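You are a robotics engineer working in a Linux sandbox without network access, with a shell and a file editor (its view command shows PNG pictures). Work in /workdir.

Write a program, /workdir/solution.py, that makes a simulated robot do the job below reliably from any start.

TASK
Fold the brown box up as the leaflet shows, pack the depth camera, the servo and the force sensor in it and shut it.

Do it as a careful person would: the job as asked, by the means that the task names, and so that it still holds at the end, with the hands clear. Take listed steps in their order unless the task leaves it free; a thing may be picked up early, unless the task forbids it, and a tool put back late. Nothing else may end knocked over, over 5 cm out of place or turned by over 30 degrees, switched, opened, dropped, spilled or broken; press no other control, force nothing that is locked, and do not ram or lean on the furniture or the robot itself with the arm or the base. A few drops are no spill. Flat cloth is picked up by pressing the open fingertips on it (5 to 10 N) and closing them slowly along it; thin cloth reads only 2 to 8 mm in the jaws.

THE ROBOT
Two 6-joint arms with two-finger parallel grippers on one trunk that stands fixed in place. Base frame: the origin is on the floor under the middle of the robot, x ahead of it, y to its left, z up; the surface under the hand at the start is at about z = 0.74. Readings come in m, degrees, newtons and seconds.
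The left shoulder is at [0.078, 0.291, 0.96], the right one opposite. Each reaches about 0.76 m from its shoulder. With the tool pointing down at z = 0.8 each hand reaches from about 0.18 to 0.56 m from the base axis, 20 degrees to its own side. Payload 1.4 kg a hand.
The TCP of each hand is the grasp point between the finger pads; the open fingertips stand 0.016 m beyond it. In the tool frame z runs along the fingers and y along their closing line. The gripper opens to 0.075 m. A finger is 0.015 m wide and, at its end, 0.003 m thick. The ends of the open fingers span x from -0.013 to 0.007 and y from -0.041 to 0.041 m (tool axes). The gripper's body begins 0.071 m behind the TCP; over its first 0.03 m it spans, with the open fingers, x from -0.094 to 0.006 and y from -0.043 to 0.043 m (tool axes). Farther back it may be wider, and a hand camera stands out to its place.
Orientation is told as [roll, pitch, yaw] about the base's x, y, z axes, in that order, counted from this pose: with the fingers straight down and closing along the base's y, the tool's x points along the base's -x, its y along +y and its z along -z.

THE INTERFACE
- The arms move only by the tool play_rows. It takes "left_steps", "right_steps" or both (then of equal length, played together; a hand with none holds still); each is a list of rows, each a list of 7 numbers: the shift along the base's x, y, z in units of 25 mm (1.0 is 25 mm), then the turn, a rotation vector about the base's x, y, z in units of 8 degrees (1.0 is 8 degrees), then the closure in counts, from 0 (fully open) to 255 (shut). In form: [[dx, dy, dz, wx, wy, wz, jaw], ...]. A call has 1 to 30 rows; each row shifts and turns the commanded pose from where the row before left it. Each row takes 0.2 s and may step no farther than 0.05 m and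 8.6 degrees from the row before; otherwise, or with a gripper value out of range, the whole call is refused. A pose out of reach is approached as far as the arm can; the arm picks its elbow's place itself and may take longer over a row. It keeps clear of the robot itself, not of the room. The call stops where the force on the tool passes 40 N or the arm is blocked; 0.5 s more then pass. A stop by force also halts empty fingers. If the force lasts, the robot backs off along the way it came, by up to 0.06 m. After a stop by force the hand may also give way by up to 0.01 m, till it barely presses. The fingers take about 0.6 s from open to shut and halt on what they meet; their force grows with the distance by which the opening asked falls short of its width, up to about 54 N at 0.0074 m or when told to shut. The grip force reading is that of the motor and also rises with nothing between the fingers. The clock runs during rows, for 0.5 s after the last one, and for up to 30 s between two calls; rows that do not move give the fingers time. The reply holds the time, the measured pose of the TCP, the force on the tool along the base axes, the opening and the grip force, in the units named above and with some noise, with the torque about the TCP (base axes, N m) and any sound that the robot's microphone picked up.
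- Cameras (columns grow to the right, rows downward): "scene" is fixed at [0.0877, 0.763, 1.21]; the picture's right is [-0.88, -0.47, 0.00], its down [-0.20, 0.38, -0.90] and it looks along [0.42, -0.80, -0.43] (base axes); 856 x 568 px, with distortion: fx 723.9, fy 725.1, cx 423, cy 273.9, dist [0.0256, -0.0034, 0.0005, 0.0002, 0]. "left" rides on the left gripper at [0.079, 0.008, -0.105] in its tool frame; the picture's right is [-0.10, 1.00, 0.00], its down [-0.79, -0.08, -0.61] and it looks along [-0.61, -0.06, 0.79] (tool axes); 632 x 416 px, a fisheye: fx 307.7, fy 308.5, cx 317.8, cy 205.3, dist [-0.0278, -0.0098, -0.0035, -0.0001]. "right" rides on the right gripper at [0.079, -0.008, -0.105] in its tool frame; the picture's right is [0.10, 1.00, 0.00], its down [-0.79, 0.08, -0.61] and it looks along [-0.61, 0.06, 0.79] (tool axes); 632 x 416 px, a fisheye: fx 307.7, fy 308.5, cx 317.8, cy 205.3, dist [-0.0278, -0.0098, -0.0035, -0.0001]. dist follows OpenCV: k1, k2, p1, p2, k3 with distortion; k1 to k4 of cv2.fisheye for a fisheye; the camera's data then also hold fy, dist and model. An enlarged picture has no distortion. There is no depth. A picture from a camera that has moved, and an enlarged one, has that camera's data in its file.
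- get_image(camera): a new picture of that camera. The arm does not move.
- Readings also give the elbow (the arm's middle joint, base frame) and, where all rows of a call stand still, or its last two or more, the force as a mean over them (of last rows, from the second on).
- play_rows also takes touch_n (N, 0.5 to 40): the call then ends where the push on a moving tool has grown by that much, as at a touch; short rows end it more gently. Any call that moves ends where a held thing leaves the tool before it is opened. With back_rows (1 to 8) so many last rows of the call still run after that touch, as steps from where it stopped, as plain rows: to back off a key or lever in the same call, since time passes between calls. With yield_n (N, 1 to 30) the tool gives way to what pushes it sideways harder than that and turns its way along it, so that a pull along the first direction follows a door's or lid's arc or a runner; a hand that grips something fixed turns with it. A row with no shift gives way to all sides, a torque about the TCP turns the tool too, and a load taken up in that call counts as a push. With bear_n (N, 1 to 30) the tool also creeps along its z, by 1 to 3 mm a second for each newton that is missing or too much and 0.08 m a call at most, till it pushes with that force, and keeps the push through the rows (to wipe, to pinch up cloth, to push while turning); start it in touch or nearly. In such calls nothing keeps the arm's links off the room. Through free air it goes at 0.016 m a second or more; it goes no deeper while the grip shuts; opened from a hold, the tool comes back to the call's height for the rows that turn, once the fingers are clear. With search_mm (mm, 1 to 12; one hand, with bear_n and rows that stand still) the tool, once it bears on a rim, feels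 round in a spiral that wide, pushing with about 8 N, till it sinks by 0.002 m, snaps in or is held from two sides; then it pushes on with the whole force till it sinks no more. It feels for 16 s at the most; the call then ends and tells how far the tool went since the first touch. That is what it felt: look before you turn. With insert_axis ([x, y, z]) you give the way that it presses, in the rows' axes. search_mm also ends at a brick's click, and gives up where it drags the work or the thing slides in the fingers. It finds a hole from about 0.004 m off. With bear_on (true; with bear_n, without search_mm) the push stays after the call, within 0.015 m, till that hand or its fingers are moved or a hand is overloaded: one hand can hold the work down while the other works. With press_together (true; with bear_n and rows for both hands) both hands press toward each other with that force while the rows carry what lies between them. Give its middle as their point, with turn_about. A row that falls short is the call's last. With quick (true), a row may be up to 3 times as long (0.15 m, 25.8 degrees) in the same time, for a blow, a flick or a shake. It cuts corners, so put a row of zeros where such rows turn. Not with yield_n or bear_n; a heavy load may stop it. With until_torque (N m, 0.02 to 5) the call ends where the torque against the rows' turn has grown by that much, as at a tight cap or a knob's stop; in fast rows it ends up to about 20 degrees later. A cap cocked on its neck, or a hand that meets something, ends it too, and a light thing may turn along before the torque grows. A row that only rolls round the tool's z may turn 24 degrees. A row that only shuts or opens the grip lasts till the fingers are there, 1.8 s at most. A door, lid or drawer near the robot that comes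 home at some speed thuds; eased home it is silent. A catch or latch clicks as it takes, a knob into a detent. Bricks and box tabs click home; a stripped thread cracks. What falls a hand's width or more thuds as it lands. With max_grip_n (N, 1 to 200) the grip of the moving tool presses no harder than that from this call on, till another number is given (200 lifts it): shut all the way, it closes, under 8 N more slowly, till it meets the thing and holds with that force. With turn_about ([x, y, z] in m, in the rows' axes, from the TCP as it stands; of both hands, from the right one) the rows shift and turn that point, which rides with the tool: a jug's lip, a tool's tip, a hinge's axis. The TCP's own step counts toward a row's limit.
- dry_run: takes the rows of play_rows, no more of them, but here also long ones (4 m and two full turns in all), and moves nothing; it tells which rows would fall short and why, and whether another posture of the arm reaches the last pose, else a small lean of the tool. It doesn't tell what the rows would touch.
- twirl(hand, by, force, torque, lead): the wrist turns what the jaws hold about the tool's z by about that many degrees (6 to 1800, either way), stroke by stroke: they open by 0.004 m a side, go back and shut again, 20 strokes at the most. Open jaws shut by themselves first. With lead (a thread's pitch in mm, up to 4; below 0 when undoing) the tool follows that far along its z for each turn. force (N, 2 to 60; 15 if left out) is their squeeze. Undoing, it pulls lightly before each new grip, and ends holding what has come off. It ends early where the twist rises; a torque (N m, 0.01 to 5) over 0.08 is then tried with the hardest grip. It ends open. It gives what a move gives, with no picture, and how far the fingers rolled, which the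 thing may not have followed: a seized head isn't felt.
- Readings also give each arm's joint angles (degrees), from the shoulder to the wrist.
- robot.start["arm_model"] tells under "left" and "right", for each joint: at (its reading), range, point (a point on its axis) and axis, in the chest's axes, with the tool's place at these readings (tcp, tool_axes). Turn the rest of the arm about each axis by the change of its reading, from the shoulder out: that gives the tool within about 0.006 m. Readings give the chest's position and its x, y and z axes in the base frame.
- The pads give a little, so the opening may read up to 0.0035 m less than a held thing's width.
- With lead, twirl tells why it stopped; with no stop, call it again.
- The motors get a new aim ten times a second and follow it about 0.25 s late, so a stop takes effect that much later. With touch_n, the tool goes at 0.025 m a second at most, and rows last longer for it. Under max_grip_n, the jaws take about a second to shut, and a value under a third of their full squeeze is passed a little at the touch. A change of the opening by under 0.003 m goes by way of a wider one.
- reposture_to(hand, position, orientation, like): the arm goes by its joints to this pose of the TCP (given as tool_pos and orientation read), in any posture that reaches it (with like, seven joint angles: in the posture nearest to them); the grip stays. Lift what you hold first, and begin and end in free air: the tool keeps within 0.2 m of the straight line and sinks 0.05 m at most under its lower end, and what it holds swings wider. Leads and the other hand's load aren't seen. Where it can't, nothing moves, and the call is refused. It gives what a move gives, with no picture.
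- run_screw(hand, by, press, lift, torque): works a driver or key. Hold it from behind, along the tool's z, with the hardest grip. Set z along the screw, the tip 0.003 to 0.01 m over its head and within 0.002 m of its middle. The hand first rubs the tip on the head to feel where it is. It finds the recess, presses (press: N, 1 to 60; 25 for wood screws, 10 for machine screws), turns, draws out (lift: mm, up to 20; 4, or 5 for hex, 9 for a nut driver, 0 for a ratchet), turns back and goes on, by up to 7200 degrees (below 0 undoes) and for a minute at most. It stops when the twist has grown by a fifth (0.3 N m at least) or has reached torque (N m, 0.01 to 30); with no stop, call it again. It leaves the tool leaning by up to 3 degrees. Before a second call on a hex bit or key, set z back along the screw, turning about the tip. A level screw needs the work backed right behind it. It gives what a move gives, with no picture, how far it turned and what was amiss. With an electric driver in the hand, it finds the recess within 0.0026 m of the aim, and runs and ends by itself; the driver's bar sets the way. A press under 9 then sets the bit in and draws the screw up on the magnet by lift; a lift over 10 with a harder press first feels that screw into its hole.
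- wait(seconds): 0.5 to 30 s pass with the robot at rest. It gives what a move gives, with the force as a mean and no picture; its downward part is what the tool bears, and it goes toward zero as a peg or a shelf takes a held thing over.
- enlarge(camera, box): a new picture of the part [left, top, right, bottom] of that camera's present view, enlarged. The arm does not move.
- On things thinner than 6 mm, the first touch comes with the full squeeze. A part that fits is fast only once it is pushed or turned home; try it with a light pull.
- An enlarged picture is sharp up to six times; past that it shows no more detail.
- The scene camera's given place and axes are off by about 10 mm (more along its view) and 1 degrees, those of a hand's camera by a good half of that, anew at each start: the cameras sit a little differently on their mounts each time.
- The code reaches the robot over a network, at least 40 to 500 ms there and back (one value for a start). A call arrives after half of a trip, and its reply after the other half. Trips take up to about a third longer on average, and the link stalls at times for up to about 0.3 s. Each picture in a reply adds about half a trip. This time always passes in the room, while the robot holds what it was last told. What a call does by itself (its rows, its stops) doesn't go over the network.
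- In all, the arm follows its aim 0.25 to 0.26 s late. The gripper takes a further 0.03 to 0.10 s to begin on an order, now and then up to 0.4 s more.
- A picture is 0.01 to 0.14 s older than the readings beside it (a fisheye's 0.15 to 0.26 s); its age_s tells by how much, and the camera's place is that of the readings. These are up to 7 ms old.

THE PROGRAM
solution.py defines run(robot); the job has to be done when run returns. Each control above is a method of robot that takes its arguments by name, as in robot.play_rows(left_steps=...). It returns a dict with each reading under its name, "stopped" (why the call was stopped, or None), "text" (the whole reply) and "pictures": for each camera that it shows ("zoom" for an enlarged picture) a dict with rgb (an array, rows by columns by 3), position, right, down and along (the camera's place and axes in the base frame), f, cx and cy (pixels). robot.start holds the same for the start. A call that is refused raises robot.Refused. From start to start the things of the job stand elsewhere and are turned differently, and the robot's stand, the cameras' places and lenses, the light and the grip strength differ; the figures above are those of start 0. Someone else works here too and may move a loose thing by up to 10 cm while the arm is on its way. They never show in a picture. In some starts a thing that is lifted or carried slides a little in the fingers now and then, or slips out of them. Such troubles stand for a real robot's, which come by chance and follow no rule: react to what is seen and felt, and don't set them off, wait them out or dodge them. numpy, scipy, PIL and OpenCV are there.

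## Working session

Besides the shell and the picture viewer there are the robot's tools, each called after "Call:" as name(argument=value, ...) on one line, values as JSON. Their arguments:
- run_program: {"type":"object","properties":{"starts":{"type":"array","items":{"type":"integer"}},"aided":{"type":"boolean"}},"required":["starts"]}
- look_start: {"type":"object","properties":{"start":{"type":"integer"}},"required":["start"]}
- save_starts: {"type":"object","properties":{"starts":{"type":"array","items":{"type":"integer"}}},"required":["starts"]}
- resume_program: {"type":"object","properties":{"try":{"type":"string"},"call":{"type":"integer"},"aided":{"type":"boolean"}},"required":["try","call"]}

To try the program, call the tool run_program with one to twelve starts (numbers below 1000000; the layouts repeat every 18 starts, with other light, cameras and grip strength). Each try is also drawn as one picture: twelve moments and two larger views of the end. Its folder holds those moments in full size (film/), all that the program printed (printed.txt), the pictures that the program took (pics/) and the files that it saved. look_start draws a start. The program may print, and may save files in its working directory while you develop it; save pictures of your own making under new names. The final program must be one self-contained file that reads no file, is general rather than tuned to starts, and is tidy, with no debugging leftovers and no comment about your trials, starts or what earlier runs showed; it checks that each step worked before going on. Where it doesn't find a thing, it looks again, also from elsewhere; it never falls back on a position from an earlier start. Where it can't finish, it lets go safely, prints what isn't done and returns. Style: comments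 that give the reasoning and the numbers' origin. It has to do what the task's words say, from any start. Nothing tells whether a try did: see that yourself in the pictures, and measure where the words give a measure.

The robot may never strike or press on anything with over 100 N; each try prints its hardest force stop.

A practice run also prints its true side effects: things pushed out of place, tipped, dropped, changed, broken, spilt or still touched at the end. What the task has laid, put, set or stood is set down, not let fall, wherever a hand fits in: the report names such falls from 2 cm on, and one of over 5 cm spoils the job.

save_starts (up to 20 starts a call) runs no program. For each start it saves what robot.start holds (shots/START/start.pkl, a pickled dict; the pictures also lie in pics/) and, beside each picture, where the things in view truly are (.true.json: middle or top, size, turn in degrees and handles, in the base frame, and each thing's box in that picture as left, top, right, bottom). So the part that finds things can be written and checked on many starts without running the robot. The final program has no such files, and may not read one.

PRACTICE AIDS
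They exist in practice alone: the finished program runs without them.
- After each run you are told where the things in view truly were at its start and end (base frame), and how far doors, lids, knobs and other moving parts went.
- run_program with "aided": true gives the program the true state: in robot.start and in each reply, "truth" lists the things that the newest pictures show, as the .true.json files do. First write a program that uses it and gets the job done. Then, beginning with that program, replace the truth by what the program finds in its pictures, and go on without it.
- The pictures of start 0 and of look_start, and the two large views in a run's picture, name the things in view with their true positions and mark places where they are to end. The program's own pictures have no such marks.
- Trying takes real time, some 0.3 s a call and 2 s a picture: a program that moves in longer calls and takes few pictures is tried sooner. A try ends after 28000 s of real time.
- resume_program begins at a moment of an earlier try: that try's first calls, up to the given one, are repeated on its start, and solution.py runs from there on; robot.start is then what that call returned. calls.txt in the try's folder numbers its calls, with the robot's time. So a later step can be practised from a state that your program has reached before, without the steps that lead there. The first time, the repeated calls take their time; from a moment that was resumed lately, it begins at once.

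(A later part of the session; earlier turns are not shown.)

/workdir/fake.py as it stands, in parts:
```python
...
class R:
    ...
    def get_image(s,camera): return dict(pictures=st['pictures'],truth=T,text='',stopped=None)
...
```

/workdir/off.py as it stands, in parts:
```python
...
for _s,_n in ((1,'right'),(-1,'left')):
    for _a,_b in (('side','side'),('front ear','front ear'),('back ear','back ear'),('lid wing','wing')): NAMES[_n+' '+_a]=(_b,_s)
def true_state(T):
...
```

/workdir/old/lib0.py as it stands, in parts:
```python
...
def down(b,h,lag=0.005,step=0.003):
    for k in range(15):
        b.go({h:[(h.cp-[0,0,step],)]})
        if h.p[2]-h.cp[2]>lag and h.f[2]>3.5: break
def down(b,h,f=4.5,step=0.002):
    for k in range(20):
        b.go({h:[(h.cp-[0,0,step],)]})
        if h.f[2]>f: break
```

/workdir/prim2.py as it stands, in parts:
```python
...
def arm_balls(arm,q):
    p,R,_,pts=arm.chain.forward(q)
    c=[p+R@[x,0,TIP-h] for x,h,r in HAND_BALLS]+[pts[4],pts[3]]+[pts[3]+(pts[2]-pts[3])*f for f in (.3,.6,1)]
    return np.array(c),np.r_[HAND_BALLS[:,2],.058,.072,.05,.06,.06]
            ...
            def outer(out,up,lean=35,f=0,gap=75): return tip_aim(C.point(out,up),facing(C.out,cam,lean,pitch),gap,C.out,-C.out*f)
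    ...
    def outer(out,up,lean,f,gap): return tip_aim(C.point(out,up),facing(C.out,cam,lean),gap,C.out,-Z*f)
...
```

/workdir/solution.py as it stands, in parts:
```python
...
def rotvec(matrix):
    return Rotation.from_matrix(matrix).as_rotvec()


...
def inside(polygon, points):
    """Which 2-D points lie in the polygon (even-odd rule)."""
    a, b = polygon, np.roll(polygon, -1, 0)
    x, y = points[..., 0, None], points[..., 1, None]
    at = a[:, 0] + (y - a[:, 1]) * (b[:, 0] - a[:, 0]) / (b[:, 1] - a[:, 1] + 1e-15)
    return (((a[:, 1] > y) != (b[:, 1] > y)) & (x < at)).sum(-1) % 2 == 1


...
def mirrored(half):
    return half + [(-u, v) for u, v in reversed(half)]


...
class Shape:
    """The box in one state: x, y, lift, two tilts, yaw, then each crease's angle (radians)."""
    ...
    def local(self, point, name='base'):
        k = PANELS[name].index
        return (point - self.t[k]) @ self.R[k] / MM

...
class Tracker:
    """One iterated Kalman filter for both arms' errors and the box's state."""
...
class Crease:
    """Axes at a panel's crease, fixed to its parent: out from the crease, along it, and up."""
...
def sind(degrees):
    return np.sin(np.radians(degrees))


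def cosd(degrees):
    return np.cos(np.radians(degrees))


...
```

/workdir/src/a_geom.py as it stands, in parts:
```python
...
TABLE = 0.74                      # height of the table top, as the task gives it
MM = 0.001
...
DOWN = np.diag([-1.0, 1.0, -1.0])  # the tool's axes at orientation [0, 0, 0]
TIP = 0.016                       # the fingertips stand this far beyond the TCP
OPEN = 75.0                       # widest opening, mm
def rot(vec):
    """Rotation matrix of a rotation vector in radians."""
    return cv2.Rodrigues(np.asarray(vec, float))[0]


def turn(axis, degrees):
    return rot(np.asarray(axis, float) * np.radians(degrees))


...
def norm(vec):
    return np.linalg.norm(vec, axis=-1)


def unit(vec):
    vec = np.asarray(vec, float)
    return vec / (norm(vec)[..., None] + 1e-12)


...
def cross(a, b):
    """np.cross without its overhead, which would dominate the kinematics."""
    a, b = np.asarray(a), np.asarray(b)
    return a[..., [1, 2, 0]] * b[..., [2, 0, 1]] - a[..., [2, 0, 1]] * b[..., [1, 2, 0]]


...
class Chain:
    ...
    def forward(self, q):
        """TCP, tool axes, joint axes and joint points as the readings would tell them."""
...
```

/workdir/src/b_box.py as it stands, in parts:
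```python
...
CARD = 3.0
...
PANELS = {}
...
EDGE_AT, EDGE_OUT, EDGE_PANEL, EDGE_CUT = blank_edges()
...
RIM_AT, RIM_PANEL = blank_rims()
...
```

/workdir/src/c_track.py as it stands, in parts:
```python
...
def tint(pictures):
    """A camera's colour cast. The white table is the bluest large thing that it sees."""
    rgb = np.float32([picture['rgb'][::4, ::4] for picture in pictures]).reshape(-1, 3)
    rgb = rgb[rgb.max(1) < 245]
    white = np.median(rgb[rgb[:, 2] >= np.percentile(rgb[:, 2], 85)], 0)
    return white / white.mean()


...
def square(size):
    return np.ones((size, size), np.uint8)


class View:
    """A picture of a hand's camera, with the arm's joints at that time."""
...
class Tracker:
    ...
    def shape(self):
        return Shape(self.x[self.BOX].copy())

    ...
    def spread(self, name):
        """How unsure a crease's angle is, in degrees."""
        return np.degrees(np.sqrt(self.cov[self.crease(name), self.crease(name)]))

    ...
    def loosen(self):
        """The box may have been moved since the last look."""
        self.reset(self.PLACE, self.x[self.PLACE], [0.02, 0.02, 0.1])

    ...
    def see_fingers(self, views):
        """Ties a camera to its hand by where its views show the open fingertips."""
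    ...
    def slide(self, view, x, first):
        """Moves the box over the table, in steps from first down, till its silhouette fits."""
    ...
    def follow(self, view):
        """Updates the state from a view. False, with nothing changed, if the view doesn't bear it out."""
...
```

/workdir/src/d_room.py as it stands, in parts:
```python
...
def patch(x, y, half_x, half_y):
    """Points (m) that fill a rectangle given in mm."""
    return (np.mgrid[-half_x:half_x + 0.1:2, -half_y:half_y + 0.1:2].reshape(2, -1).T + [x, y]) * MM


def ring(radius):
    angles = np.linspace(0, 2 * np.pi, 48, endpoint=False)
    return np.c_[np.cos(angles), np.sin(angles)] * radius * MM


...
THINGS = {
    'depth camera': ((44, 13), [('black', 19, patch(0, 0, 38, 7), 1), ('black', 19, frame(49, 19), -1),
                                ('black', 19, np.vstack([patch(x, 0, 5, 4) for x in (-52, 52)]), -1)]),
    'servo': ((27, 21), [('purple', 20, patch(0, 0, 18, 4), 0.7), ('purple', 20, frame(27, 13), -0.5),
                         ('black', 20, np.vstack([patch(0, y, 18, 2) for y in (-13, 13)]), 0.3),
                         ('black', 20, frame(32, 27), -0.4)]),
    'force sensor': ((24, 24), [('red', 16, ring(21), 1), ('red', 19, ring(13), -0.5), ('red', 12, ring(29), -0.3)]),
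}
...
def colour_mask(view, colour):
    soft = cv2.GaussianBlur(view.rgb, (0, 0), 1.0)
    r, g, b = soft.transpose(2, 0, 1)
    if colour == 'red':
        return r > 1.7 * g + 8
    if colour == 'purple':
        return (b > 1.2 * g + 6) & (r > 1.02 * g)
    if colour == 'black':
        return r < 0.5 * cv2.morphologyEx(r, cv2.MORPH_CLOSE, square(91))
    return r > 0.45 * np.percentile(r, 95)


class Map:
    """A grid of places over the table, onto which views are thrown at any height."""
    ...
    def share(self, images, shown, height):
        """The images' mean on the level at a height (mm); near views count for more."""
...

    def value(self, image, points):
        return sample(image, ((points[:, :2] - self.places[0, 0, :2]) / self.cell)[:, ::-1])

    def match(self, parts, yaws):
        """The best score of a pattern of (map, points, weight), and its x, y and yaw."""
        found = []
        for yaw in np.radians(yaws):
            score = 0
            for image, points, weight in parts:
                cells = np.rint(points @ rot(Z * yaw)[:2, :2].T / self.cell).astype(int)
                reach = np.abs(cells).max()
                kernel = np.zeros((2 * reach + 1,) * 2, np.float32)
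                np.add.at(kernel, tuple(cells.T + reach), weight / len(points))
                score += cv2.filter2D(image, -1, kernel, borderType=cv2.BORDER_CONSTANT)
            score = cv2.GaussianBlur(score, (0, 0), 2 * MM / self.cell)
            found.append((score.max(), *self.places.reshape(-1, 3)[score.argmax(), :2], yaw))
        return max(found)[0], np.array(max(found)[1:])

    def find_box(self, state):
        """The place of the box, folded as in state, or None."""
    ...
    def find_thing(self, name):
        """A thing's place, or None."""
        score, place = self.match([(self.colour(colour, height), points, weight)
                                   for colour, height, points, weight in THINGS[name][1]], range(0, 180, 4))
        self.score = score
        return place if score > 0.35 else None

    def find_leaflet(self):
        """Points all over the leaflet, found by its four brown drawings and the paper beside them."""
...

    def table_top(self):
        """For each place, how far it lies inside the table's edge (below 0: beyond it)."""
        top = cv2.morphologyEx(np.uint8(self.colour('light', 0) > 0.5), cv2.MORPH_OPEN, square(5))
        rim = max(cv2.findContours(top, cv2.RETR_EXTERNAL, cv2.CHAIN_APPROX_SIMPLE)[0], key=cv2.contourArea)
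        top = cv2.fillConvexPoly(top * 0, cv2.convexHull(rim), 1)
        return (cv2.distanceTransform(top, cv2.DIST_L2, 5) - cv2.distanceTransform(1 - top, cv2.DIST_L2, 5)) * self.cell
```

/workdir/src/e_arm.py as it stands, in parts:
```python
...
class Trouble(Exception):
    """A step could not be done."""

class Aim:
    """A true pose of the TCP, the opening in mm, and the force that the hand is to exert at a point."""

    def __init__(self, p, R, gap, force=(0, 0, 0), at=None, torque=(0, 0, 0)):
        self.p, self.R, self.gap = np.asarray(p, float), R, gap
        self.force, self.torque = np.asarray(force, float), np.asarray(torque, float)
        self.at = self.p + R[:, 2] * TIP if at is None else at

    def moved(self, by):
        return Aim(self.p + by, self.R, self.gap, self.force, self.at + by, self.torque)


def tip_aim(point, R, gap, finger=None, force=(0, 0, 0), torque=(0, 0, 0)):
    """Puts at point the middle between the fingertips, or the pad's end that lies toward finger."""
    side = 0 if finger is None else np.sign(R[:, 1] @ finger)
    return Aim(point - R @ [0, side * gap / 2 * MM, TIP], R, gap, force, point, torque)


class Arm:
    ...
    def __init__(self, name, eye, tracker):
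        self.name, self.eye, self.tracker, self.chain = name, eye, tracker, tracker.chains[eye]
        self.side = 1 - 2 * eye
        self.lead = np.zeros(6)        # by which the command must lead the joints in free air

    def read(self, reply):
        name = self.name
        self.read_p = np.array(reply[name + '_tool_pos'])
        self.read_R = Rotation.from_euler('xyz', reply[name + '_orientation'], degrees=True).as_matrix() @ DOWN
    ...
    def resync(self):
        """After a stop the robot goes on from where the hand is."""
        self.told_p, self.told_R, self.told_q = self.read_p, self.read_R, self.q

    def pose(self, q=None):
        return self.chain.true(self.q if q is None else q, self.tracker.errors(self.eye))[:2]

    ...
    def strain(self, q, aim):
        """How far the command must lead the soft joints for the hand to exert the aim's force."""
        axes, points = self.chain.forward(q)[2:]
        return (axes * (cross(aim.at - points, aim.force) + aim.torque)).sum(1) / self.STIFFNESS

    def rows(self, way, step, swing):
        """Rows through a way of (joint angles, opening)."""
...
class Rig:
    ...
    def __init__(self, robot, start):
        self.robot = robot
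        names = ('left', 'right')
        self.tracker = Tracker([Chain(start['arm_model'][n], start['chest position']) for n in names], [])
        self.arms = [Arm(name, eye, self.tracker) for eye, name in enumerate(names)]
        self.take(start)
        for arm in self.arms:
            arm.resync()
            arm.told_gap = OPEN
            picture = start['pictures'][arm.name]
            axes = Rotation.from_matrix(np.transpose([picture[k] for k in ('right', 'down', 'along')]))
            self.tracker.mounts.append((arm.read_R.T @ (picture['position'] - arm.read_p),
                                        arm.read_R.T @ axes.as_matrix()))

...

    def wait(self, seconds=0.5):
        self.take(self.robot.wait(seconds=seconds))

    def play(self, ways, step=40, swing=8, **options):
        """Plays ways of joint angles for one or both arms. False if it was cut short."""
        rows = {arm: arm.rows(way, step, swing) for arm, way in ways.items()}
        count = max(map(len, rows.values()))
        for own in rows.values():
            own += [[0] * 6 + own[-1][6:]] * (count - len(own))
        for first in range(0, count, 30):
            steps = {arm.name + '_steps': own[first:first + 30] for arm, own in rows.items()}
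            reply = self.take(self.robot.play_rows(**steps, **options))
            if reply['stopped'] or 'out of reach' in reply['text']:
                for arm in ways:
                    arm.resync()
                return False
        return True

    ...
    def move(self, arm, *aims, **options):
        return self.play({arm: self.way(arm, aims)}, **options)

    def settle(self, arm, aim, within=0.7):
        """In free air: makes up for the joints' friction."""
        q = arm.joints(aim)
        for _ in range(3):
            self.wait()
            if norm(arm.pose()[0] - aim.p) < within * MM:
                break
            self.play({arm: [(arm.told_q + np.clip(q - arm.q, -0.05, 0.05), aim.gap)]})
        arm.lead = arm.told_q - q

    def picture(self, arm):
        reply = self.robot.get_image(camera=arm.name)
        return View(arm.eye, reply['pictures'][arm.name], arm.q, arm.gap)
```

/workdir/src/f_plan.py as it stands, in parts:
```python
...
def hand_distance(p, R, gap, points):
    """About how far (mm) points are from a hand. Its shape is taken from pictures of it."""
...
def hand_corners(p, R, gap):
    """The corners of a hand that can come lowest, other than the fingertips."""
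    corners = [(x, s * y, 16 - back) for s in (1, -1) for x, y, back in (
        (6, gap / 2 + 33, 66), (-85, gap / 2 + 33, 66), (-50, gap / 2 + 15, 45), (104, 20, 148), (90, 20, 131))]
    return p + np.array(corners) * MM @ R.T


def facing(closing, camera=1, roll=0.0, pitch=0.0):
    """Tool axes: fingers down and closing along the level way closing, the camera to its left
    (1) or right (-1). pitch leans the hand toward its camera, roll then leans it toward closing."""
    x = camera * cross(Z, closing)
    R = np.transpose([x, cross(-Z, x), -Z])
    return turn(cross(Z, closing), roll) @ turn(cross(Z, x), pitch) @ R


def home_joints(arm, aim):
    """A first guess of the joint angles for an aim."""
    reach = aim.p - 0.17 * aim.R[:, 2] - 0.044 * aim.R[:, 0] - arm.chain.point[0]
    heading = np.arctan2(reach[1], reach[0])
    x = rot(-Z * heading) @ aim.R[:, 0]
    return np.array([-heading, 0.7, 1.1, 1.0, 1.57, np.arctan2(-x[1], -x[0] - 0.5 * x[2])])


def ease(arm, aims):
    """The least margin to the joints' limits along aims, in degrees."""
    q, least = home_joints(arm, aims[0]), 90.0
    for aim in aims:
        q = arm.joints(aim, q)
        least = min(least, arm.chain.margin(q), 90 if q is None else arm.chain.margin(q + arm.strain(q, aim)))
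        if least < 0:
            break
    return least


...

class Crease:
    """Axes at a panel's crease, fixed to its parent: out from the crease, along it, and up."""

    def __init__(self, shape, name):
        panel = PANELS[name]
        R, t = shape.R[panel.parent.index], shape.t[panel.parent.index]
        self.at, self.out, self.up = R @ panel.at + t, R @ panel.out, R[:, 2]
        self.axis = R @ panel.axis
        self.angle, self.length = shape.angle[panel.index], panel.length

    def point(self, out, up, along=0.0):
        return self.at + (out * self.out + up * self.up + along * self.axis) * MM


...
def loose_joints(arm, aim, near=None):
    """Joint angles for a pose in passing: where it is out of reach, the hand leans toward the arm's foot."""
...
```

View /workdir/v/a.jpg

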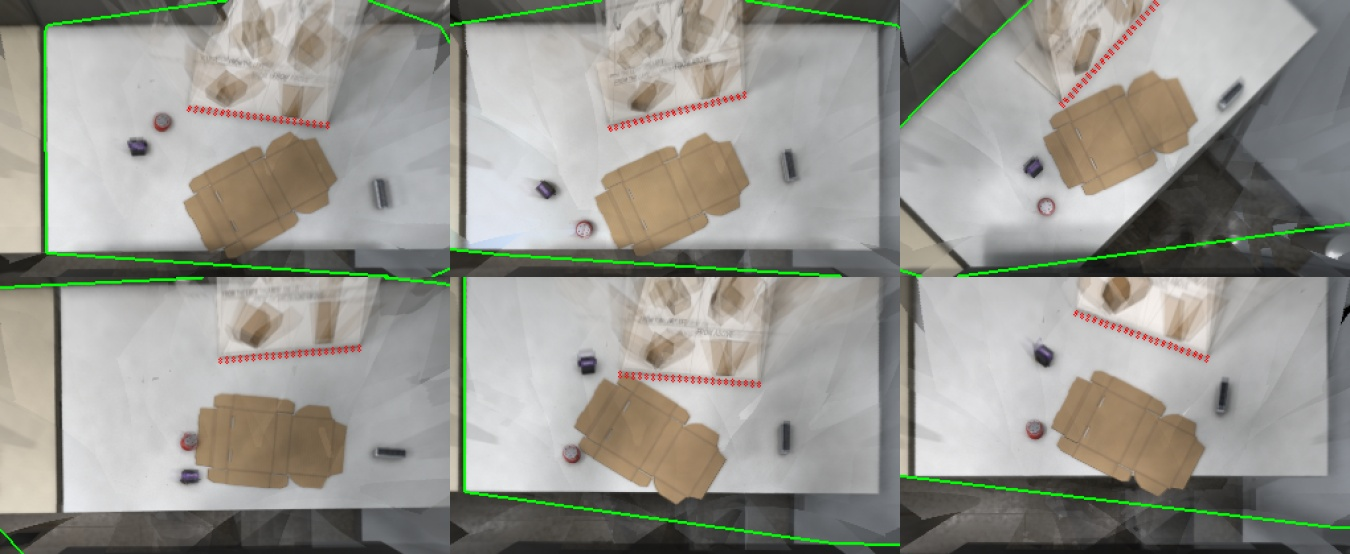

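```bash
cd /workdir && python3 - <<'E'
s=open('src/d_room.py').read()
a=s.index('    def table_top')
s=s[:a]+'''    def find_edge(self):
        """The table's near edge, where the dark floor begins: its normal and its distance from the origin."""
        light = self.share([view.rgb[..., 0] / np.percentile(view.rgb, 95) for view in self.views], self.unhidden, 0)
        x, y, yaw = self.match([(light, patch(10 * s, 0, 2, 350), s) for s in (1, -1)], range(-60, 61))[1]
        inward = np.array([np.cos(yaw), np.sin(yaw)])
        return inward, inward @ [x, y]
'''
s=s.replace("""        return r > 1.7 * g + 8
""","""        red = cv2.morphologyEx(np.uint8(r > 1.65 * g + 8), cv2.MORPH_CLOSE, square(7))
        for rim in cv2.findContours(red, cv2.RETR_EXTERNAL, cv2.CHAIN_APPROX_SIMPLE)[0]:
            cv2.fillConvexPoly(red, cv2.convexHull(rim), 1)       # the ring and the plate in it
        return red
""").replace("""    if colour == 'black':
        return r < 0.5 * cv2.morphologyEx(r, cv2.MORPH_CLOSE, square(91))
    return r > 0.45 * np.percentile(r, 95)
""","""    return r < 0.5 * cv2.morphologyEx(r, cv2.MORPH_CLOSE, square(91))
""").replace("[('red', 16, ring(21), 1), ('red', 19, ring(13), -0.5), ('red', 12, ring(29), -0.3)]","[('red', 10, ring(21), 1), ('red', 10, ring(32), -0.7)]")
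a=s.index('    def value(');b=s.index('    def match(');s=s[:a]+s[b:]
s=s.replace("""        score, place = self.match([(self.colour(colour, height), points, weight)
                                   for colour, height, points, weight in THINGS[name][1]], range(0, 180, 4))
""","""        (long, wide), looks = THINGS[name]
        maps = {key: self.colour(*key) for key in {look[:2] for look in looks}}
        score, place = self.match([(maps[look[:2]], *look[2:]) for look in looks], range(0, 180 if long > wide else 1, 4))
""")
open('src/d_room.py','w').write(s)

s=open('src/e_arm.py').read()
s=s.replace('''    def picture(self, arm):
        reply = self.robot.get_image(camera=arm.name)
        return View(arm.eye, reply['pictures'][arm.name], arm.q, arm.gap)
''','''    def jaws(self, arm, gap, **options):
        self.play({arm: [(arm.told_q, gap)]}, **options)

    def bear(self, arm, aim):
        """Presses down with the aim's force on whatever the fingertips have met. Slack in the
        joints makes the height uncertain, so it is taken from the readings, as is the force."""
        press, arm.boost = -aim.force[2], 0
        for _ in range(4):
            height = arm.pose()[0][2]
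            self.move(arm, aim.moved(Z * (height - aim.p[2])).pushing(aim.force - Z * arm.boost))
            if height - arm.pose()[0][2] < 2 * MM:
                arm.boost += np.clip(0.7 * (press - arm.force[2]), -6, 6)
            if arm.force[2] > 0.8 * press:
                break

    def picture(self, arm):
        return self.robot.get_image(camera=arm.name)['pictures'][arm.name]
''')
s=s.replace('''self.at + by, self.torque)
''','''self.at + by, self.torque)

    def pushing(self, force):
        return Aim(self.p, self.R, self.gap, force, self.at, self.torque)

    def slack(self, gap=None):
        """The same pose with no force, and with another opening if one is given."""
        return Aim(self.p, self.R, self.gap if gap is None else gap, at=self.at)
''')
s=s.replace('''        for arm in self.arms:
            arm.read(reply)
        return reply''','''        for arm in self.arms:
            arm.read(reply)
        self.clicks += reply.get('text', '').count('click')
        return reply''').replace("        self.robot = robot\n","        self.robot, self.clicks = robot, 0\n")
s=s.replace("""free air

    def read""","""free air
        self.boost = 0                 # N by which it must be told to press harder than is wanted
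        self.pressing = False

    def read""")
open('src/e_arm.py','w').write(s)

s=open('src/f_plan.py').read()
a=s.index('def ease(');b=s.index('class Crease')
s=s[:a]+'''def arm_balls(arm, q):
    """Balls (middles, radii) that hold a hand, its camera and its forearm."""
    p, R, _, joints = arm.chain.forward(q)
    hand = np.array([(0, 8, 10), (-15, 35, 39), (-44, 90, 56), (-44, 150, 60), (88, 148, 22)]) * MM
    middles = [p + R @ [x, 0, TIP - back] for x, back, _ in hand] + [joints[4]]
    middles += [joints[3] + (joints[2] - joints[3]) * part for part in (0, 0.3, 0.6, 1)]
    return np.array(middles), np.r_[hand[:, 2], 0.058, 0.072, 0.05, 0.06, 0.06]


def apart(balls, others):
    return (norm(balls[0][:, None] - others[0]) - balls[1][:, None] - others[1]).min(initial=1) / MM


def off_trunk(p, R):
    """By how much (mm) the wrist and the camera keep out of the space that the robot guards round its trunk."""
    wrist, camera = p + R @ [-0.044, 0, -0.169], p + R @ [0.088, 0, -0.132]
    return min(wrist[0] - np.interp(wrist[2], [0.96, 1], [0.25, 0.19]), camera[0] - 0.16) / MM


def box_points(shape, skip=()):
    use = ~np.isin(EDGE_PANEL, [PANELS[name].index for name in skip if name in PANELS])
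    return np.einsum('nij,nj->ni', shape.R[EDGE_PANEL[use]], EDGE_AT[use]) + shape.t[EDGE_PANEL[use]]


def thing_points(name, place):
    """Points round the top of a thing that lies at place (x, y, yaw)."""
    long, wide = THINGS[name][0]
    rim = ring(long) if long == wide else np.clip(ring(60), [-long * MM, -wide * MM], [long * MM, wide * MM])
    return np.c_[rim, np.full(len(rim), 0.02)] @ rot(Z * place[2]).T + [*place[:2], TABLE]


'''+s[b:]
s+='''

def joint_line(stops, gap):
    """A way straight through postures, in steps of 7 degrees at the most."""
    way = []
    for a, b in zip(stops, stops[1:]):
        way += [(q, gap) for q in np.linspace(a, b, int(np.abs(b - a).max() / 0.12) + 2)[1:]]
    return way
'''
open('src/f_plan.py','w').write(s)
E
cat > src/g_work.py <<'E'


# ---------------------------------------------------------------- getting about
class Worker(Rig):
    """The robot, with what it knows of the table: it looks, and takes its hands to their work."""

    def __init__(self, robot, start):
        super().__init__(robot, start)
        self.casts = {}
        self.leaflet, self.edge = np.zeros((0, 3)), None
        self.things = {}               # name: x, y, yaw as last seen

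    @property
    def box(self):
        return self.tracker.shape()

    def angle(self, name):
        return self.box.angle[PANELS[name].index]

    def other(self, arm):
        return self.arms[1 - arm.eye]

    def on_table(self, points):
        """How far (mm) points lie behind the table's edge."""
        return (points[..., :2] @ self.edge[0] - self.edge[1]) / MM

    # ---- looking

    def view(self, arm):
        self.wait()                    # the arm creeps on a little, and a picture is 0.2 s old
        return View(arm.eye, self.picture(arm), arm.q, self.casts[arm.eye])

    def tour(self, poses, middle=(0, 0)):
        """Pictures from poses (x, y, z, yaw, lean) of the left hand and the mirrored ones of the right."""
        shots = []
        for x, y, z, yaw, lean in poses:
            aims = [Aim([middle[0] + x, middle[1] + y * arm.side, z],
                        turn(X, -lean * arm.side) @ turn(Z, yaw * arm.side) @ DOWN, OPEN) for arm in self.arms]
            self.play({arm: joint_line([arm.q, loose_joints(arm, aim)], OPEN) for arm, aim in zip(self.arms, aims)})
            self.wait(0.7)
            shots += [(arm.eye, self.picture(arm), arm.q) for arm in self.arms]
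        return shots

    def overview(self):
        """Views of the whole table from high above it."""
        shots = self.tour([(0.32, 0.24, 1.02, 0, 0), (0.34, 0.27, 1.0, 80, 0), (0.4, 0.24, 1.0, -45, 0),
                           (0.4, 0.18, 0.98, -90, 0)])
        for eye in (0, 1):
            self.casts.setdefault(eye, tint([shot[1] for shot in shots[eye::2]]))
        return [View(*shot, self.casts[shot[0]]) for shot in shots]

    def locate_box(self, views):
        tracker = self.tracker
        place = Map(tracker, views, cell=6 * MM).find_box(tracker.x[tracker.BOX])
        if place is None:
            raise Trouble('the box is not to be seen')
        tracker.x[tracker.PLACE] = place
        tracker.loosen()

    def survey(self):
        """Finds all that is on the table. The flat blank serves as a target to calibrate the arms on."""
        views = self.overview()
        self.locate_box(views)
        middle = np.clip(self.box.point('base', [0, 55, 0])[:2], [0.38, -0.1], [0.48, 0.1])
        low = [(-0.03, 0.15, 0.9, -90, 20), (-0.06, 0.13, 0.84, -10, 30), (-0.05, 0.19, 0.86, 70, 0), (-0.06, 0.2, 0.95, 0, 0)]
        views += [View(*shot, self.casts[shot[0]]) for shot in self.tour(low, middle)]
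        for eye in (0, 1):
            self.tracker.see_fingers(views[eye::2])
        if sum(self.tracker.follow(view) for view in views) < len(views) / 2:
            raise Trouble('the blank does not look as it should')
        table = Map(self.tracker, views)
        self.leaflet, self.edge = table.find_leaflet(), table.find_edge()
        self.note_things(table)

    def note_things(self, table):
        places = {name: table.find_thing(name) for name in THINGS}
        self.things = {name: place for name, place in places.items() if place is not None}

    def look_round(self):
        """Finds the box and the things anew, after something was not as expected."""
        self.park(*self.arms)
        views = self.overview()
        self.locate_box(views)
        for name in list(PANELS)[1:]:
            if self.angle(name) > 5 and name != 'top':
                self.tracker.guess(name, self.angle(name), max(8, self.tracker.spread(name)))
        if not any([self.tracker.follow(view) for view in views[::-1]]):
            raise Trouble('the box does not look as it should')
        self.note_things(Map(self.tracker, views))

    def look(self, arm, guesses=()):
        """Brings the box up to date from where a hand is. guesses: (crease, its likely angle, give or take)."""
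        for guess in guesses:
            self.tracker.guess(*guess)
        self.tracker.loosen()
        if not self.tracker.follow(self.view(arm)):
            raise Trouble('the box is not as it was expected')

    # ---- finding room

    def obstacles(self, touched=()):
        """Points on all that stands up from the table, but for what is to be touched."""
        box = box_points(self.box, touched)
        things = [thing_points(name, place) for name, place in self.things.items() if name not in touched]
        return np.vstack([box[box[:, 2] > TABLE + 8 * MM], self.leaflet, *things])

    def clearance(self, arm, q, gap, points, balls):
        """The least room (mm) that a posture leaves to points, to balls, to the table and to the trunk."""
        p, R = arm.pose(q)
        own = arm_balls(arm, q)
        return min(hand_distance(p, R, gap, points).min(initial=99), apart((own[0][5:], own[1][5:]), (points, 0)) + 10,
                   (hand_corners(p, R, gap)[:, 2].min() - TABLE) / MM - CARD, apart(own, balls) - 3, 10 + off_trunk(p, R) / 2)

    @staticmethod
    def postures(arm, aims):
        """Joint angles for the aims, or None if a joint would come within 2 degrees of its limit."""
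        postures = [home_joints(arm, aims[0])]
        for aim in aims:
            postures.append(arm.joints(aim, postures[-1]))
            if arm.chain.margin(postures[-1]) < 2 or arm.chain.margin(postures[-1] + arm.strain(postures[-1], aim)) < 1:
                return None
        return postures[1:]

    def choose(self, plan, options, touched=(), busy=NO_BALLS):
        """The best of options (cost, arm, settings) for plan(box, *settings), which gives aims.
        Joints near their limits and less than 10 mm of room add to the cost."""
        box, points, best = self.box, self.obstacles(touched), (40, None)
        for cost, arm, settings in sorted(options, key=lambda option: option[0]):
            if cost >= best[0]:
                break
            aims = plan(box, *settings)
            aims = aims[:-1:len(aims) // 8 + 1] + aims[-1:]
            postures = self.postures(arm, aims)
            if postures:
                margin = min(map(arm.chain.margin, postures))
                room = min(self.clearance(arm, q, aim.gap, points, busy) for q, aim in zip(postures, aims))
                cost += 0.6 * max(0, 12 - margin) + 1.5 * max(0, 10 - room)
                if cost < best[0]:
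                    best = cost, Action(arm, plan, settings, postures, touched)
                    self.rated = cost, margin, room
        if best[1] is None:
            raise Trouble('no posture reaches the work')
        return best[1]

    def route(self, arm, aim, touched=()):
        """The shortest of a few ways to an aim that keeps clear of everything."""
        here, goal = Aim(*arm.pose(), aim.gap), loose_joints(arm, aim)
        points, balls = self.obstacles([name for name in touched if name in THINGS]), arm_balls(self.other(arm), self.other(arm).q)
        stops = [[]]
        for height in (0.83, 0.88, 0.97):
            ups = [loose_joints(arm, end.moved(Z * max(0, height - end.p[2]) * part), q)
                   for end, q, part in ((here, arm.q, 0.5), (here, arm.q, 1), (aim, goal, 1), (aim, goal, 0.5))]
            aside = loose_joints(arm, self.parking(arm))
            stops += [ups, ups[:2] + [np.r_[aside[:5], q[5]] for q in (arm.q, goal)] + ups[2:]]

        def room(q):
            return min(self.clearance(arm, q, aim.gap, points, balls), (arm.pose(q)[0][2] - TIP - TABLE) / MM)

        def cost(way):
            return len(way) + 8 * max(0, enough - min(room(q) for q, _ in way))

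        enough = min(10, room(arm.q) - 1, room(goal) - 1)
        return min((joint_line([arm.q, *between, goal], aim.gap) for between in stops), key=cost)

    def travel(self, arm, aim, touched=()):
        self.ease_off(arm)
        if not self.play({arm: self.route(arm, aim, touched)}):
            raise Trouble(f'the {arm.name} arm was held up on its way')

    def ease_off(self, arm):
        """Takes a pressing hand off the box without dragging it."""
        if arm.pressing:
            arm.pressing = False
            here = Aim(*arm.pose(), arm.told_gap)
            self.play({arm: [(arm.q, here.gap), (loose_joints(arm, here.moved(Z * 0.03), arm.q), here.gap)]}, step=15)

    @staticmethod
    def parking(arm):
        return Aim([0.25, 0.42 * arm.side, 0.98], DOWN, OPEN)

    def park(self, *arms):
        for arm in arms:
            if norm(arm.pose()[0] - self.parking(arm).p) > 0.04:
                self.travel(arm, self.parking(arm).slack(arm.told_gap))

    def begin(self, action):
        """Takes the hand to the action's first aim, looks at the box from there, and gives the aims
        for the box as seen: what is left of the arm's errors is the same in the look and in the work."""
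        arm = action.arm
        for _ in range(2):
            first = action.aims(self.box)[0]
            self.travel(arm, first)
            self.look(arm)
            aims = action.aims(self.box)
            if norm(aims[0].p - first.p) < 0.015:
                self.settle(arm, aims[0])
                return aims
        raise Trouble('the box was moved')

    def alone(self, plan, options, touched=()):
        """Chooses and begins an action that needs only one hand."""
        action = self.choose(plan, options, touched)
        self.park(self.other(action.arm))
        return action, self.begin(action)

    def hold_down(self, action, spots, press):
        """The other hand pins the box to the table at one of spots, out of the action's way."""
        arm, busy = self.other(action.arm), action.balls()
        if arm.pressing == spots and apart(arm_balls(arm, arm.q), busy) > 15:
            return
        self.park(action.arm)

        def plan(box, spot, yaw, lean):
            at = box.point(spot[0], [*spot[1:], CARD])
            aim = tip_aim(at, leaning(arm, at, yaw, lean), 0, force=-press * Z)
            return [aim.slack().moved(Z * 0.05), aim]

        options = [(0.1 * lean + 0.01 * abs(yaw) + rank, arm, (spot, yaw, lean))
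                   for rank, spot in enumerate(spots) for yaw in (0, 45, -45, 90, -90) for lean in (0, 15, 25)]
        aim = self.begin(self.choose(plan, options, [spot[0] for spot in spots], (busy[0], busy[1] + 0.008)))[1]
        self.move(arm, aim.slack().moved(-Z * 2 * MM), step=12)
        self.bear(arm, aim)
        arm.pressing = spots
E
cat >> src/f_plan.py <<'E'


def leaning(arm, point, yaw, lean):
    """Tool axes for a hand over point: turned by yaw from its easiest bearing, and leaning toward its arm's foot."""
    home = unit((arm.chain.point[0] - point) * [1, 1, 0])
    return turn(cross(Z, home), lean) @ turn(Z, yaw) @ facing(cross(home, Z))


NO_BALLS = np.zeros((0, 3)), np.zeros(0)


class Action:
    """A plan with the arm and the settings that were chosen for it."""

    def __init__(self, arm, plan, settings, postures, touched):
        self.arm, self.plan, self.settings, self.postures, self.touched = arm, plan, settings, postures, touched

    def aims(self, box):
        return self.plan(box, *self.settings)

    def balls(self):
        middles, radii = zip(*[arm_balls(self.arm, q) for q in self.postures])
        return np.vstack(middles), np.hstack(radii)
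E
grep -h -A8 "BITE" runs/021_start6/log.txt | cut -c1-130 | sed -E 's/\.0([],])/\1/g' | head -26; grep -h -A7 "BITE top" runs/027_start6/log.txt | cut -c1-130| head -8
```

```text
BITE ('side', 1) 0.0 26.0 12.0 12.25 right -1 0 0 1.6
press [-24, -3, -1] r -2.0 f [4, 20] g 75.0 0.0 A [0]
shut [-22, -3, -1] r -2.0 f [0, 20] g 68.6 12.2 A [0]
12 [-25, -3, -1] r 11.0 f [3, 25] g 67.2 14.2 A [21]
24 [-26, -3, -1] r 22.0 f [-2, 22] g 45.7 0.2 A [13]
held [-25, -3, -0] r 20.0 f [-2, 19] g 19.8 0.0 A [13]
back [-22, -3, -1] r 1.0 f [2, 21] g 74.2 0.0 A [13]
shut [-17, -4, -1] r 0.0 f [1, 22] g 62.3 5.2 A [14]
15 [-16, -2, -1] r 15.0 f [3, 24] g 56.9 9.7 A [32]
--
BITE ('side', 1) 30.2 32.11 15.0 13.79 right -1 0 0 77.9
press [-24, -1, -1] r 0.0 f [3, 23] g 74.8 0.2 A [30]
shut [-21, -3, -1] r -2.0 f [-0, 18] g 46.2 4.3 A [56]
15 [-24, -3, -1] r 13.0 f [1, 25] g 28.4 0.0 A [94]
30 [-26, -2, -2] r 29.0 f [2, 27] g 22.2 0.0 A [116]
held [-26, -2, -1] r 29.0 f [1, 25] g 19.6 0.1 A [121]
| rs=67 [0.367, -0.069, 0.742] -155.0 t0
BITE ('side', 1) 67.1 49.0 14.26 11.26 right -1 0 0 104.1
press [-42, -1, -1] r 1.0 f [3, 22] g 74.3 0.1 A [67]
30 [-47, -2, -2] r 29.0 f [1, 27] g 50.2 0.1 A [104]
27.12 [-46, -2, -1] r 30.0 f [6, 24] g 28.3 5.1 A [139]
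held [-46, -2, -1] r 30.0 f [4, 24] g 27.9 3.5 A [140]
| rs=82 [0.364, -0.071, 0.741] -154.0 t0
BITE ('side', -1) 0.1 26.0 15.0 17.08 right 1 0 0 128.6
press [-27, 1, -3] r -2.0 f [-6, 20] g 74.3 0.0 A [0]
shut [-26, 2, -3] r -2.0 f [-4, 21] g 71.2 9.7 A [0]
BITE top 1.1 21.5 27.8 13.5 left 1 10 0 42 406.6
 bear 0 [1.9, -3.6, 22.1] 0
  press [-17.0, -5.0, -3.0] r -1.0 f [-4.0, 22.0] g 74.9 0.1 A [-0.0, 1.0, -0.0]
  shut [-17.0, -5.0, -3.0] r -1.0 f [-1.0, 24.0] g 70.1 10.7 A [0.0, 1.0, -0.0]
  1 [-19.0, -7.0, -5.0] r 12.0 f [3.0, 28.0] g 68.6 10.1 A [11.0, 12.0, -0.0]
  2 [-20.0, -7.0, -5.0] r 27.0 f [1.0, 30.0] g 64.5 7.9 A [18.0, 27.0, 0.0]
  3 [-8.0, -6.0, -1.0] r 43.0 f [6.0, 19.0] g 50.0 4.6 A [21.0, 34.0, -0.0]
  held [-1.0, -6.0, 0.0] r 41.0 f [4.0, 14.0] g 21.6 0.0 A [6.0, 12.0, -0.0]
```

```bash
cd /workdir && cat > src/h_carry.py <<'E'


# ---------------------------------------------------------------- moving the things and the blank
def laid(points, place):
    """2-D points of the flat blank, or of a thing, when it lies at place (x, y, yaw)."""
    return points[:, :2] @ rot(Z * place[2])[:2, :2].T + place[:2]


class Packer(Worker):
    GRIP = 30          # N: ample for things of 0.1 kg, and gentle on them

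    def work_place(self):
        """Where the blank is best worked on: straight across the robot, where both arms reach all
        its creases, as far as the table's edge and the leaflet allow."""
        now = self.tracker.x[Tracker.PLACE]
        ideal = np.array([0.41, -0.02 * np.sign(np.cos(now[2])), np.rint(now[2] / np.pi) * np.pi])
        borne = np.array(mirrored([(92, -120), (92, 69), (87, 242)])) * MM       # what is pressed on
        foot = self.leaflet[self.leaflet[:, 2] < TABLE + 0.01, :2]

        def cost(off):
            room = norm(laid(RIM_AT, ideal + off)[:, None] - foot).min(initial=1) / MM
            return (((off / [0.03, 0.06, 0.25]) ** 2).sum() + max(0, 30 - room) / 3
                    + max(0, 12 - self.on_table(laid(borne, ideal + off)).min()) / 3)

        return ideal + min(np.mgrid[-0.05:0.11:17j, -0.14:0.14:15j, -0.8:0.8:21j].reshape(3, -1).T, key=cost)

    def drag_way(self):
        """The blank's places on its way to the work place. It is drawn off the leaflet before it turns."""
        now, part = self.tracker.x[Tracker.PLACE], np.linspace(0, 1, 9)[:, None]
        return now + (self.place - now) * part ** [0.7 if self.place[0] < now[0] else 1.3, 1, 1.2]

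    def off_place(self):
        """How far (mm) the box's ends are from where they are to be."""
        ends = np.array([(0, -0.1), (0, 0.2)])
        return norm(laid(ends, self.place) - laid(ends, self.tracker.x[Tracker.PLACE])).max() / MM

    def drag(self):
        """Slides the box to its work place under the fingertips of both hands, which grip the
        card about three times as well as the card grips the table."""
        press, box, ways = 12, self.box, {}
        spots = np.array([(0, -95 if self.angle('front') < 5 else 0), (0, 180)]) * MM
        places = self.drag_way()
        for arm, spot in zip(self.roles(), spots):
            path = np.array([[*laid(spot[None], place)[0], box.t[0][2] + CARD * MM] for place in places])
            turns = np.degrees(places[:, 2] - places[4, 2])

            def plan(_, yaw, lean):
                return [tip_aim(at, turn(Z, by) @ leaning(arm, path[4], yaw, lean), 0) for at, by in zip(path, turns)]

            options = [(0.1 * abs(lean - 15) + 0.02 * abs(yaw), arm, (yaw, lean))
                       for yaw in (0, 45, -45, 90, -90) for lean in (0, 15, 25, 35)]
            ways[arm] = self.choose(plan, options).aims(box)
        self.park(self.roles()[0])
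        for arm in self.roles()[::-1]:
            self.travel(arm, ways[arm][0].moved(Z * 0.05))
        self.look(arm)
        if norm(self.box.t[0] - box.t[0]) > 0.015:
            return
        self.play({arm: self.way(arm, [aims[0].moved(-Z * 2 * MM)]) for arm, aims in ways.items()}, step=12)
        for arm, aims in ways.items():
            arm.pressing = True
            self.bear(arm, aims[0].pushing(-press * Z))
            sunk, pull = Z * (arm.tip() - aims[0].at), 0.5 * press * unit(aims[-1].at - aims[0].at)
            stops = np.array([q for q, _ in self.way(arm, [aim.moved(sunk).pushing(pull - press * Z) for aim in aims])])
            ways[arm] = [(q, 0) for a, b in zip(stops, stops[1:]) for q in np.linspace(a, b, 4)[1:]]
        self.play(ways)
        self.play({arm: [(arm.q, 0)] + self.way(arm, [Aim(*arm.pose(), 0).moved(Z * 0.06)]) for arm in ways}, step=15)
        for arm in ways:
            arm.pressing = False
            self.look(arm)

    def roles(self):
        """The arm on the side of the front wall, and the one on the side of the lid."""
        return self.arms if self.box.R[0][1, 1] < 0 else self.arms[::-1]

    def in_the_way(self, name, at):
        """Whether a thing at a point would be swept by the blank, or hinder the fingers round it."""
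        room = np.array([norm(laid(EDGE_AT, place) - at[:2]).min() for place in self.drag_way()]) / MM - THINGS[name][0][0]
        return room[-1] < 35 or room[1:].min() < min(15, room[0]) or inside(
            laid(np.array(mirrored([(90, -160), (90, 270)])) * MM, self.place), at[:2])

    def set_aside(self, name):
        """Puts a thing on the nearest free spot that is within easy reach."""
        at = self.things[name]
        others = np.vstack([self.leaflet[:, :2]] + [place[:2] for other, place in self.things.items() if other != name])
        foot, spots = self.arms[int(at[1] < 0)].chain.point[0][:2], []
        for spot in sorted(np.mgrid[0.28:0.55:0.02, -0.5:0.51:0.02].reshape(2, -1).T, key=lambda spot: norm(spot - at[:2])):
            if (len(spots) < 3 and norm(spot - foot) < 0.44 and self.on_table(spot) > 60
                    and norm(others - spot).min(initial=1) > 0.095
                    and not any(self.in_the_way(name, spot + off) for off in ring(15)[::12])):
                spots.append(spot)
        turns = np.radians([0, 40, -40, 80, -80])
        self.carry(name, [(abs(by), lambda box, spot=spot, by=by: np.r_[spot, box.t[0][2], self.things[name][2] + by])
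                          for spot in spots for by in turns])

    def pack(self, name):
        """The camera lies along the back wall, the other two side by side before it: that leaves
        room for the fingers round each, and for the wings and the flap along the walls."""
        box = self.box
        if name == 'depth camera':
            u, v = 0, 33
        else:
            across = {other: box.local(np.r_[place[:2], TABLE])[0] for other, place in self.things.items()}
            mate = ({'servo', 'force sensor'} - {name}).pop()
            u, v = np.copysign(39, -across[mate] if self.packed(mate) else across[name] - across.get(mate, 0)), -13
        turns = np.radians(range(0, 360, 45 if name == 'force sensor' else 180))
        try:
            self.carry(name, [(0, lambda box, by=by: np.r_[box.point('base', [u, v, CARD]), box.state[5] + by]) for by in turns])
        except OutOfReach:
            self.set_aside(name)

    def packed(self, name):
        """Whether a thing was last seen inside the walls, clear of the wings' and the flap's way."""
        return name in self.things and (np.abs(self.box.local(thing_points(name, self.things[name]))[:, :2] - [0, 2]) < [80, 56]).all()

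    def see_thing(self, view, name, near):
        """Notes where a view shows a thing, sought within 14 cm of a point."""
        place = Map(self.tracker, [view], near[:2], (0.14, 0.14), 2 * MM).find_thing(name)
        if place is None:
            self.things.pop(name, None)
            raise Trouble(f'the {name} is not where it was expected')
        self.things[name] = place

    def carry(self, name, goals):
        """Picks a thing up and sets it down at one of goals: (cost, function of the box that gives x, y, z, yaw)."""
        (long, wide), rough = THINGS[name][0], self.things[name]

        def plan(box, yaw, pitch, goal):
            place, to = self.things[name], goal(box)
            own = rough[2] + (place[2] - rough[2] + np.pi / 2) % np.pi - np.pi / 2
            R = facing(rot(Z * own) @ turn(Z, yaw) @ Y, 1, 0, pitch)
            low = (6 + 6 * sind(abs(pitch))) * MM          # the fingertips stay above any card
            take = tip_aim(np.r_[place[:2], box.t[0][2] + low], R, min(OPEN, 2 * wide + 26))
            leave = tip_aim(to[:3] + Z * low, rot(Z * (to[3] - own)) @ R, 2 * wide + 9)
            return [take.slack(OPEN).moved(-R[:, 2] * 0.07), take, leave.moved(Z * 0.055), leave]

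        yaws = [(0, yaw) for yaw in range(0, 360, 30)] if long == wide else [
            (0.4 * abs(off), side + off) for side in (0, 180) for off in (0, 15, -15)]
        if name == 'servo':
            yaws += [(cost + 12, yaw + 90) for cost, yaw in yaws]
        arm = self.arms[int(rough[1] < 0)]
        action = self.choose(plan, [(cost + extra + 0.15 * abs(pitch), arm, (yaw, pitch, goal)) for cost, yaw in yaws
                                    for pitch in (0, 15, 30, 40, 47, -15, -30) for extra, goal in goals], [name])
        self.park(self.other(arm))
        self.travel(arm, action.aims(self.box)[0])
        view = self.view(arm)
        self.see_thing(view, name, rough)
        if norm(self.things[name][:2] - rough[:2]) > 0.025:
            return
        hover, take, over, leave = action.aims(self.box)
        way = self.carry_way(arm, name, take, leave)
        self.settle(arm, hover, 1.5)
        if not self.move(arm, take, step=10, touch_n=15):
            self.move(arm, hover)
            raise Trouble(f'the fingers met something on their way to the {name}')
        self.jaws(arm, 0, max_grip_n=self.GRIP)
        held = 1.2 * wide < arm.gap < 62 and self.play({arm: way}, step=20) and arm.gap > 1.2 * wide
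        if held:
            # The box may have been moved meanwhile; if it can't be seen past the thing, it is taken to be where it was.
            self.tracker.loosen()
            self.tracker.follow(self.view(arm))
            over, leave = action.aims(self.box)[2:]
            self.settle(arm, leave.slack(0).moved(Z * (arm.pose()[0][2] - leave.p[2])), 1.5)
            self.move(arm, leave.slack(0).moved(-Z * 2 * MM), step=10, touch_n=12)
        elif arm.gap > 1.2 * wide:
            self.move(arm, Aim(*arm.pose(), 0).moved(Z * (take.p[2] - arm.pose()[0][2])), step=10, touch_n=12)
        here = Aim(*arm.pose(), min(OPEN, arm.gap + 11))
        self.jaws(arm, here.gap)
        self.play({arm: [(loose_joints(arm, here.moved(Z * up), arm.q), gap)
                         for up, gap in ((0.025, here.gap), (0.05, here.gap), (0.09, OPEN))]}, step=15)
        view = self.view(arm)
        self.tracker.loosen()
        self.tracker.follow(view)
        self.see_thing(view, name, here.p)

    def carry_way(self, arm, name, take, leave):
        """A way for a held thing that stays as low as it can and over the table, in case it
        slips: straight, or round either end of the raised lid."""
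        box, points, balls = self.box, self.obstacles([name]), arm_balls(self.other(arm), self.other(arm).q)
        first = arm.joints(take, home_joints(arm, take))
        reach = np.array(THINGS[name][0]) * MM + 0.012
        own = rot(Z * self.things[name][2])
        whole = np.degrees(rotvec(leave.R @ take.R.T)[2])
        # Beside the lid the hand is narrowest with its jaws closing across the box.
        narrow = np.degrees(box.state[5] - np.arctan2(take.R[1, 1], take.R[0, 1]))
        narrow = (narrow - whole / 2 + 90) % 180 - 90 + whole / 2
        start, end = box.local(take.at)[1], box.local(leave.at)[1]
        best = np.inf, None
        for u in (0, 150, -150):
            corners = [np.r_[box.point('base', [u, v, 0])[:2], narrow] for v in (min(start, 200), end) if u]
            corners = [np.r_[take.at[:2], 0], *corners, np.r_[leave.at[:2], whole]]
            stops = [corners[0]] + [stop for a, b in zip(corners, corners[1:])
                                    for stop in np.linspace(a, b, int(norm((b - a) / [0.02, 0.02, 12])) + 2)[1:]]
            q, lifts, aims, cost = first, [], [], 0
            for x, y, by in stops:
                aims.append(tip_aim(np.array([x, y, take.at[2]]), turn(Z, by) @ take.R, leave.gap))
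                under = (np.abs((points - aims[-1].at) @ turn(Z, by) @ own)[:, :2] < reach).all(1)
                lift = points[under, 2].max(initial=TABLE + 4 * MM) - TABLE + 0.01
                for lift in np.arange(lift, lift + 0.2, 0.02):
                    q = loose_joints(arm, aims[-1].moved(Z * lift), q)
                    if self.clearance(arm, q, leave.gap, points, balls) > 3:
                        break
                lifts.append(lift)
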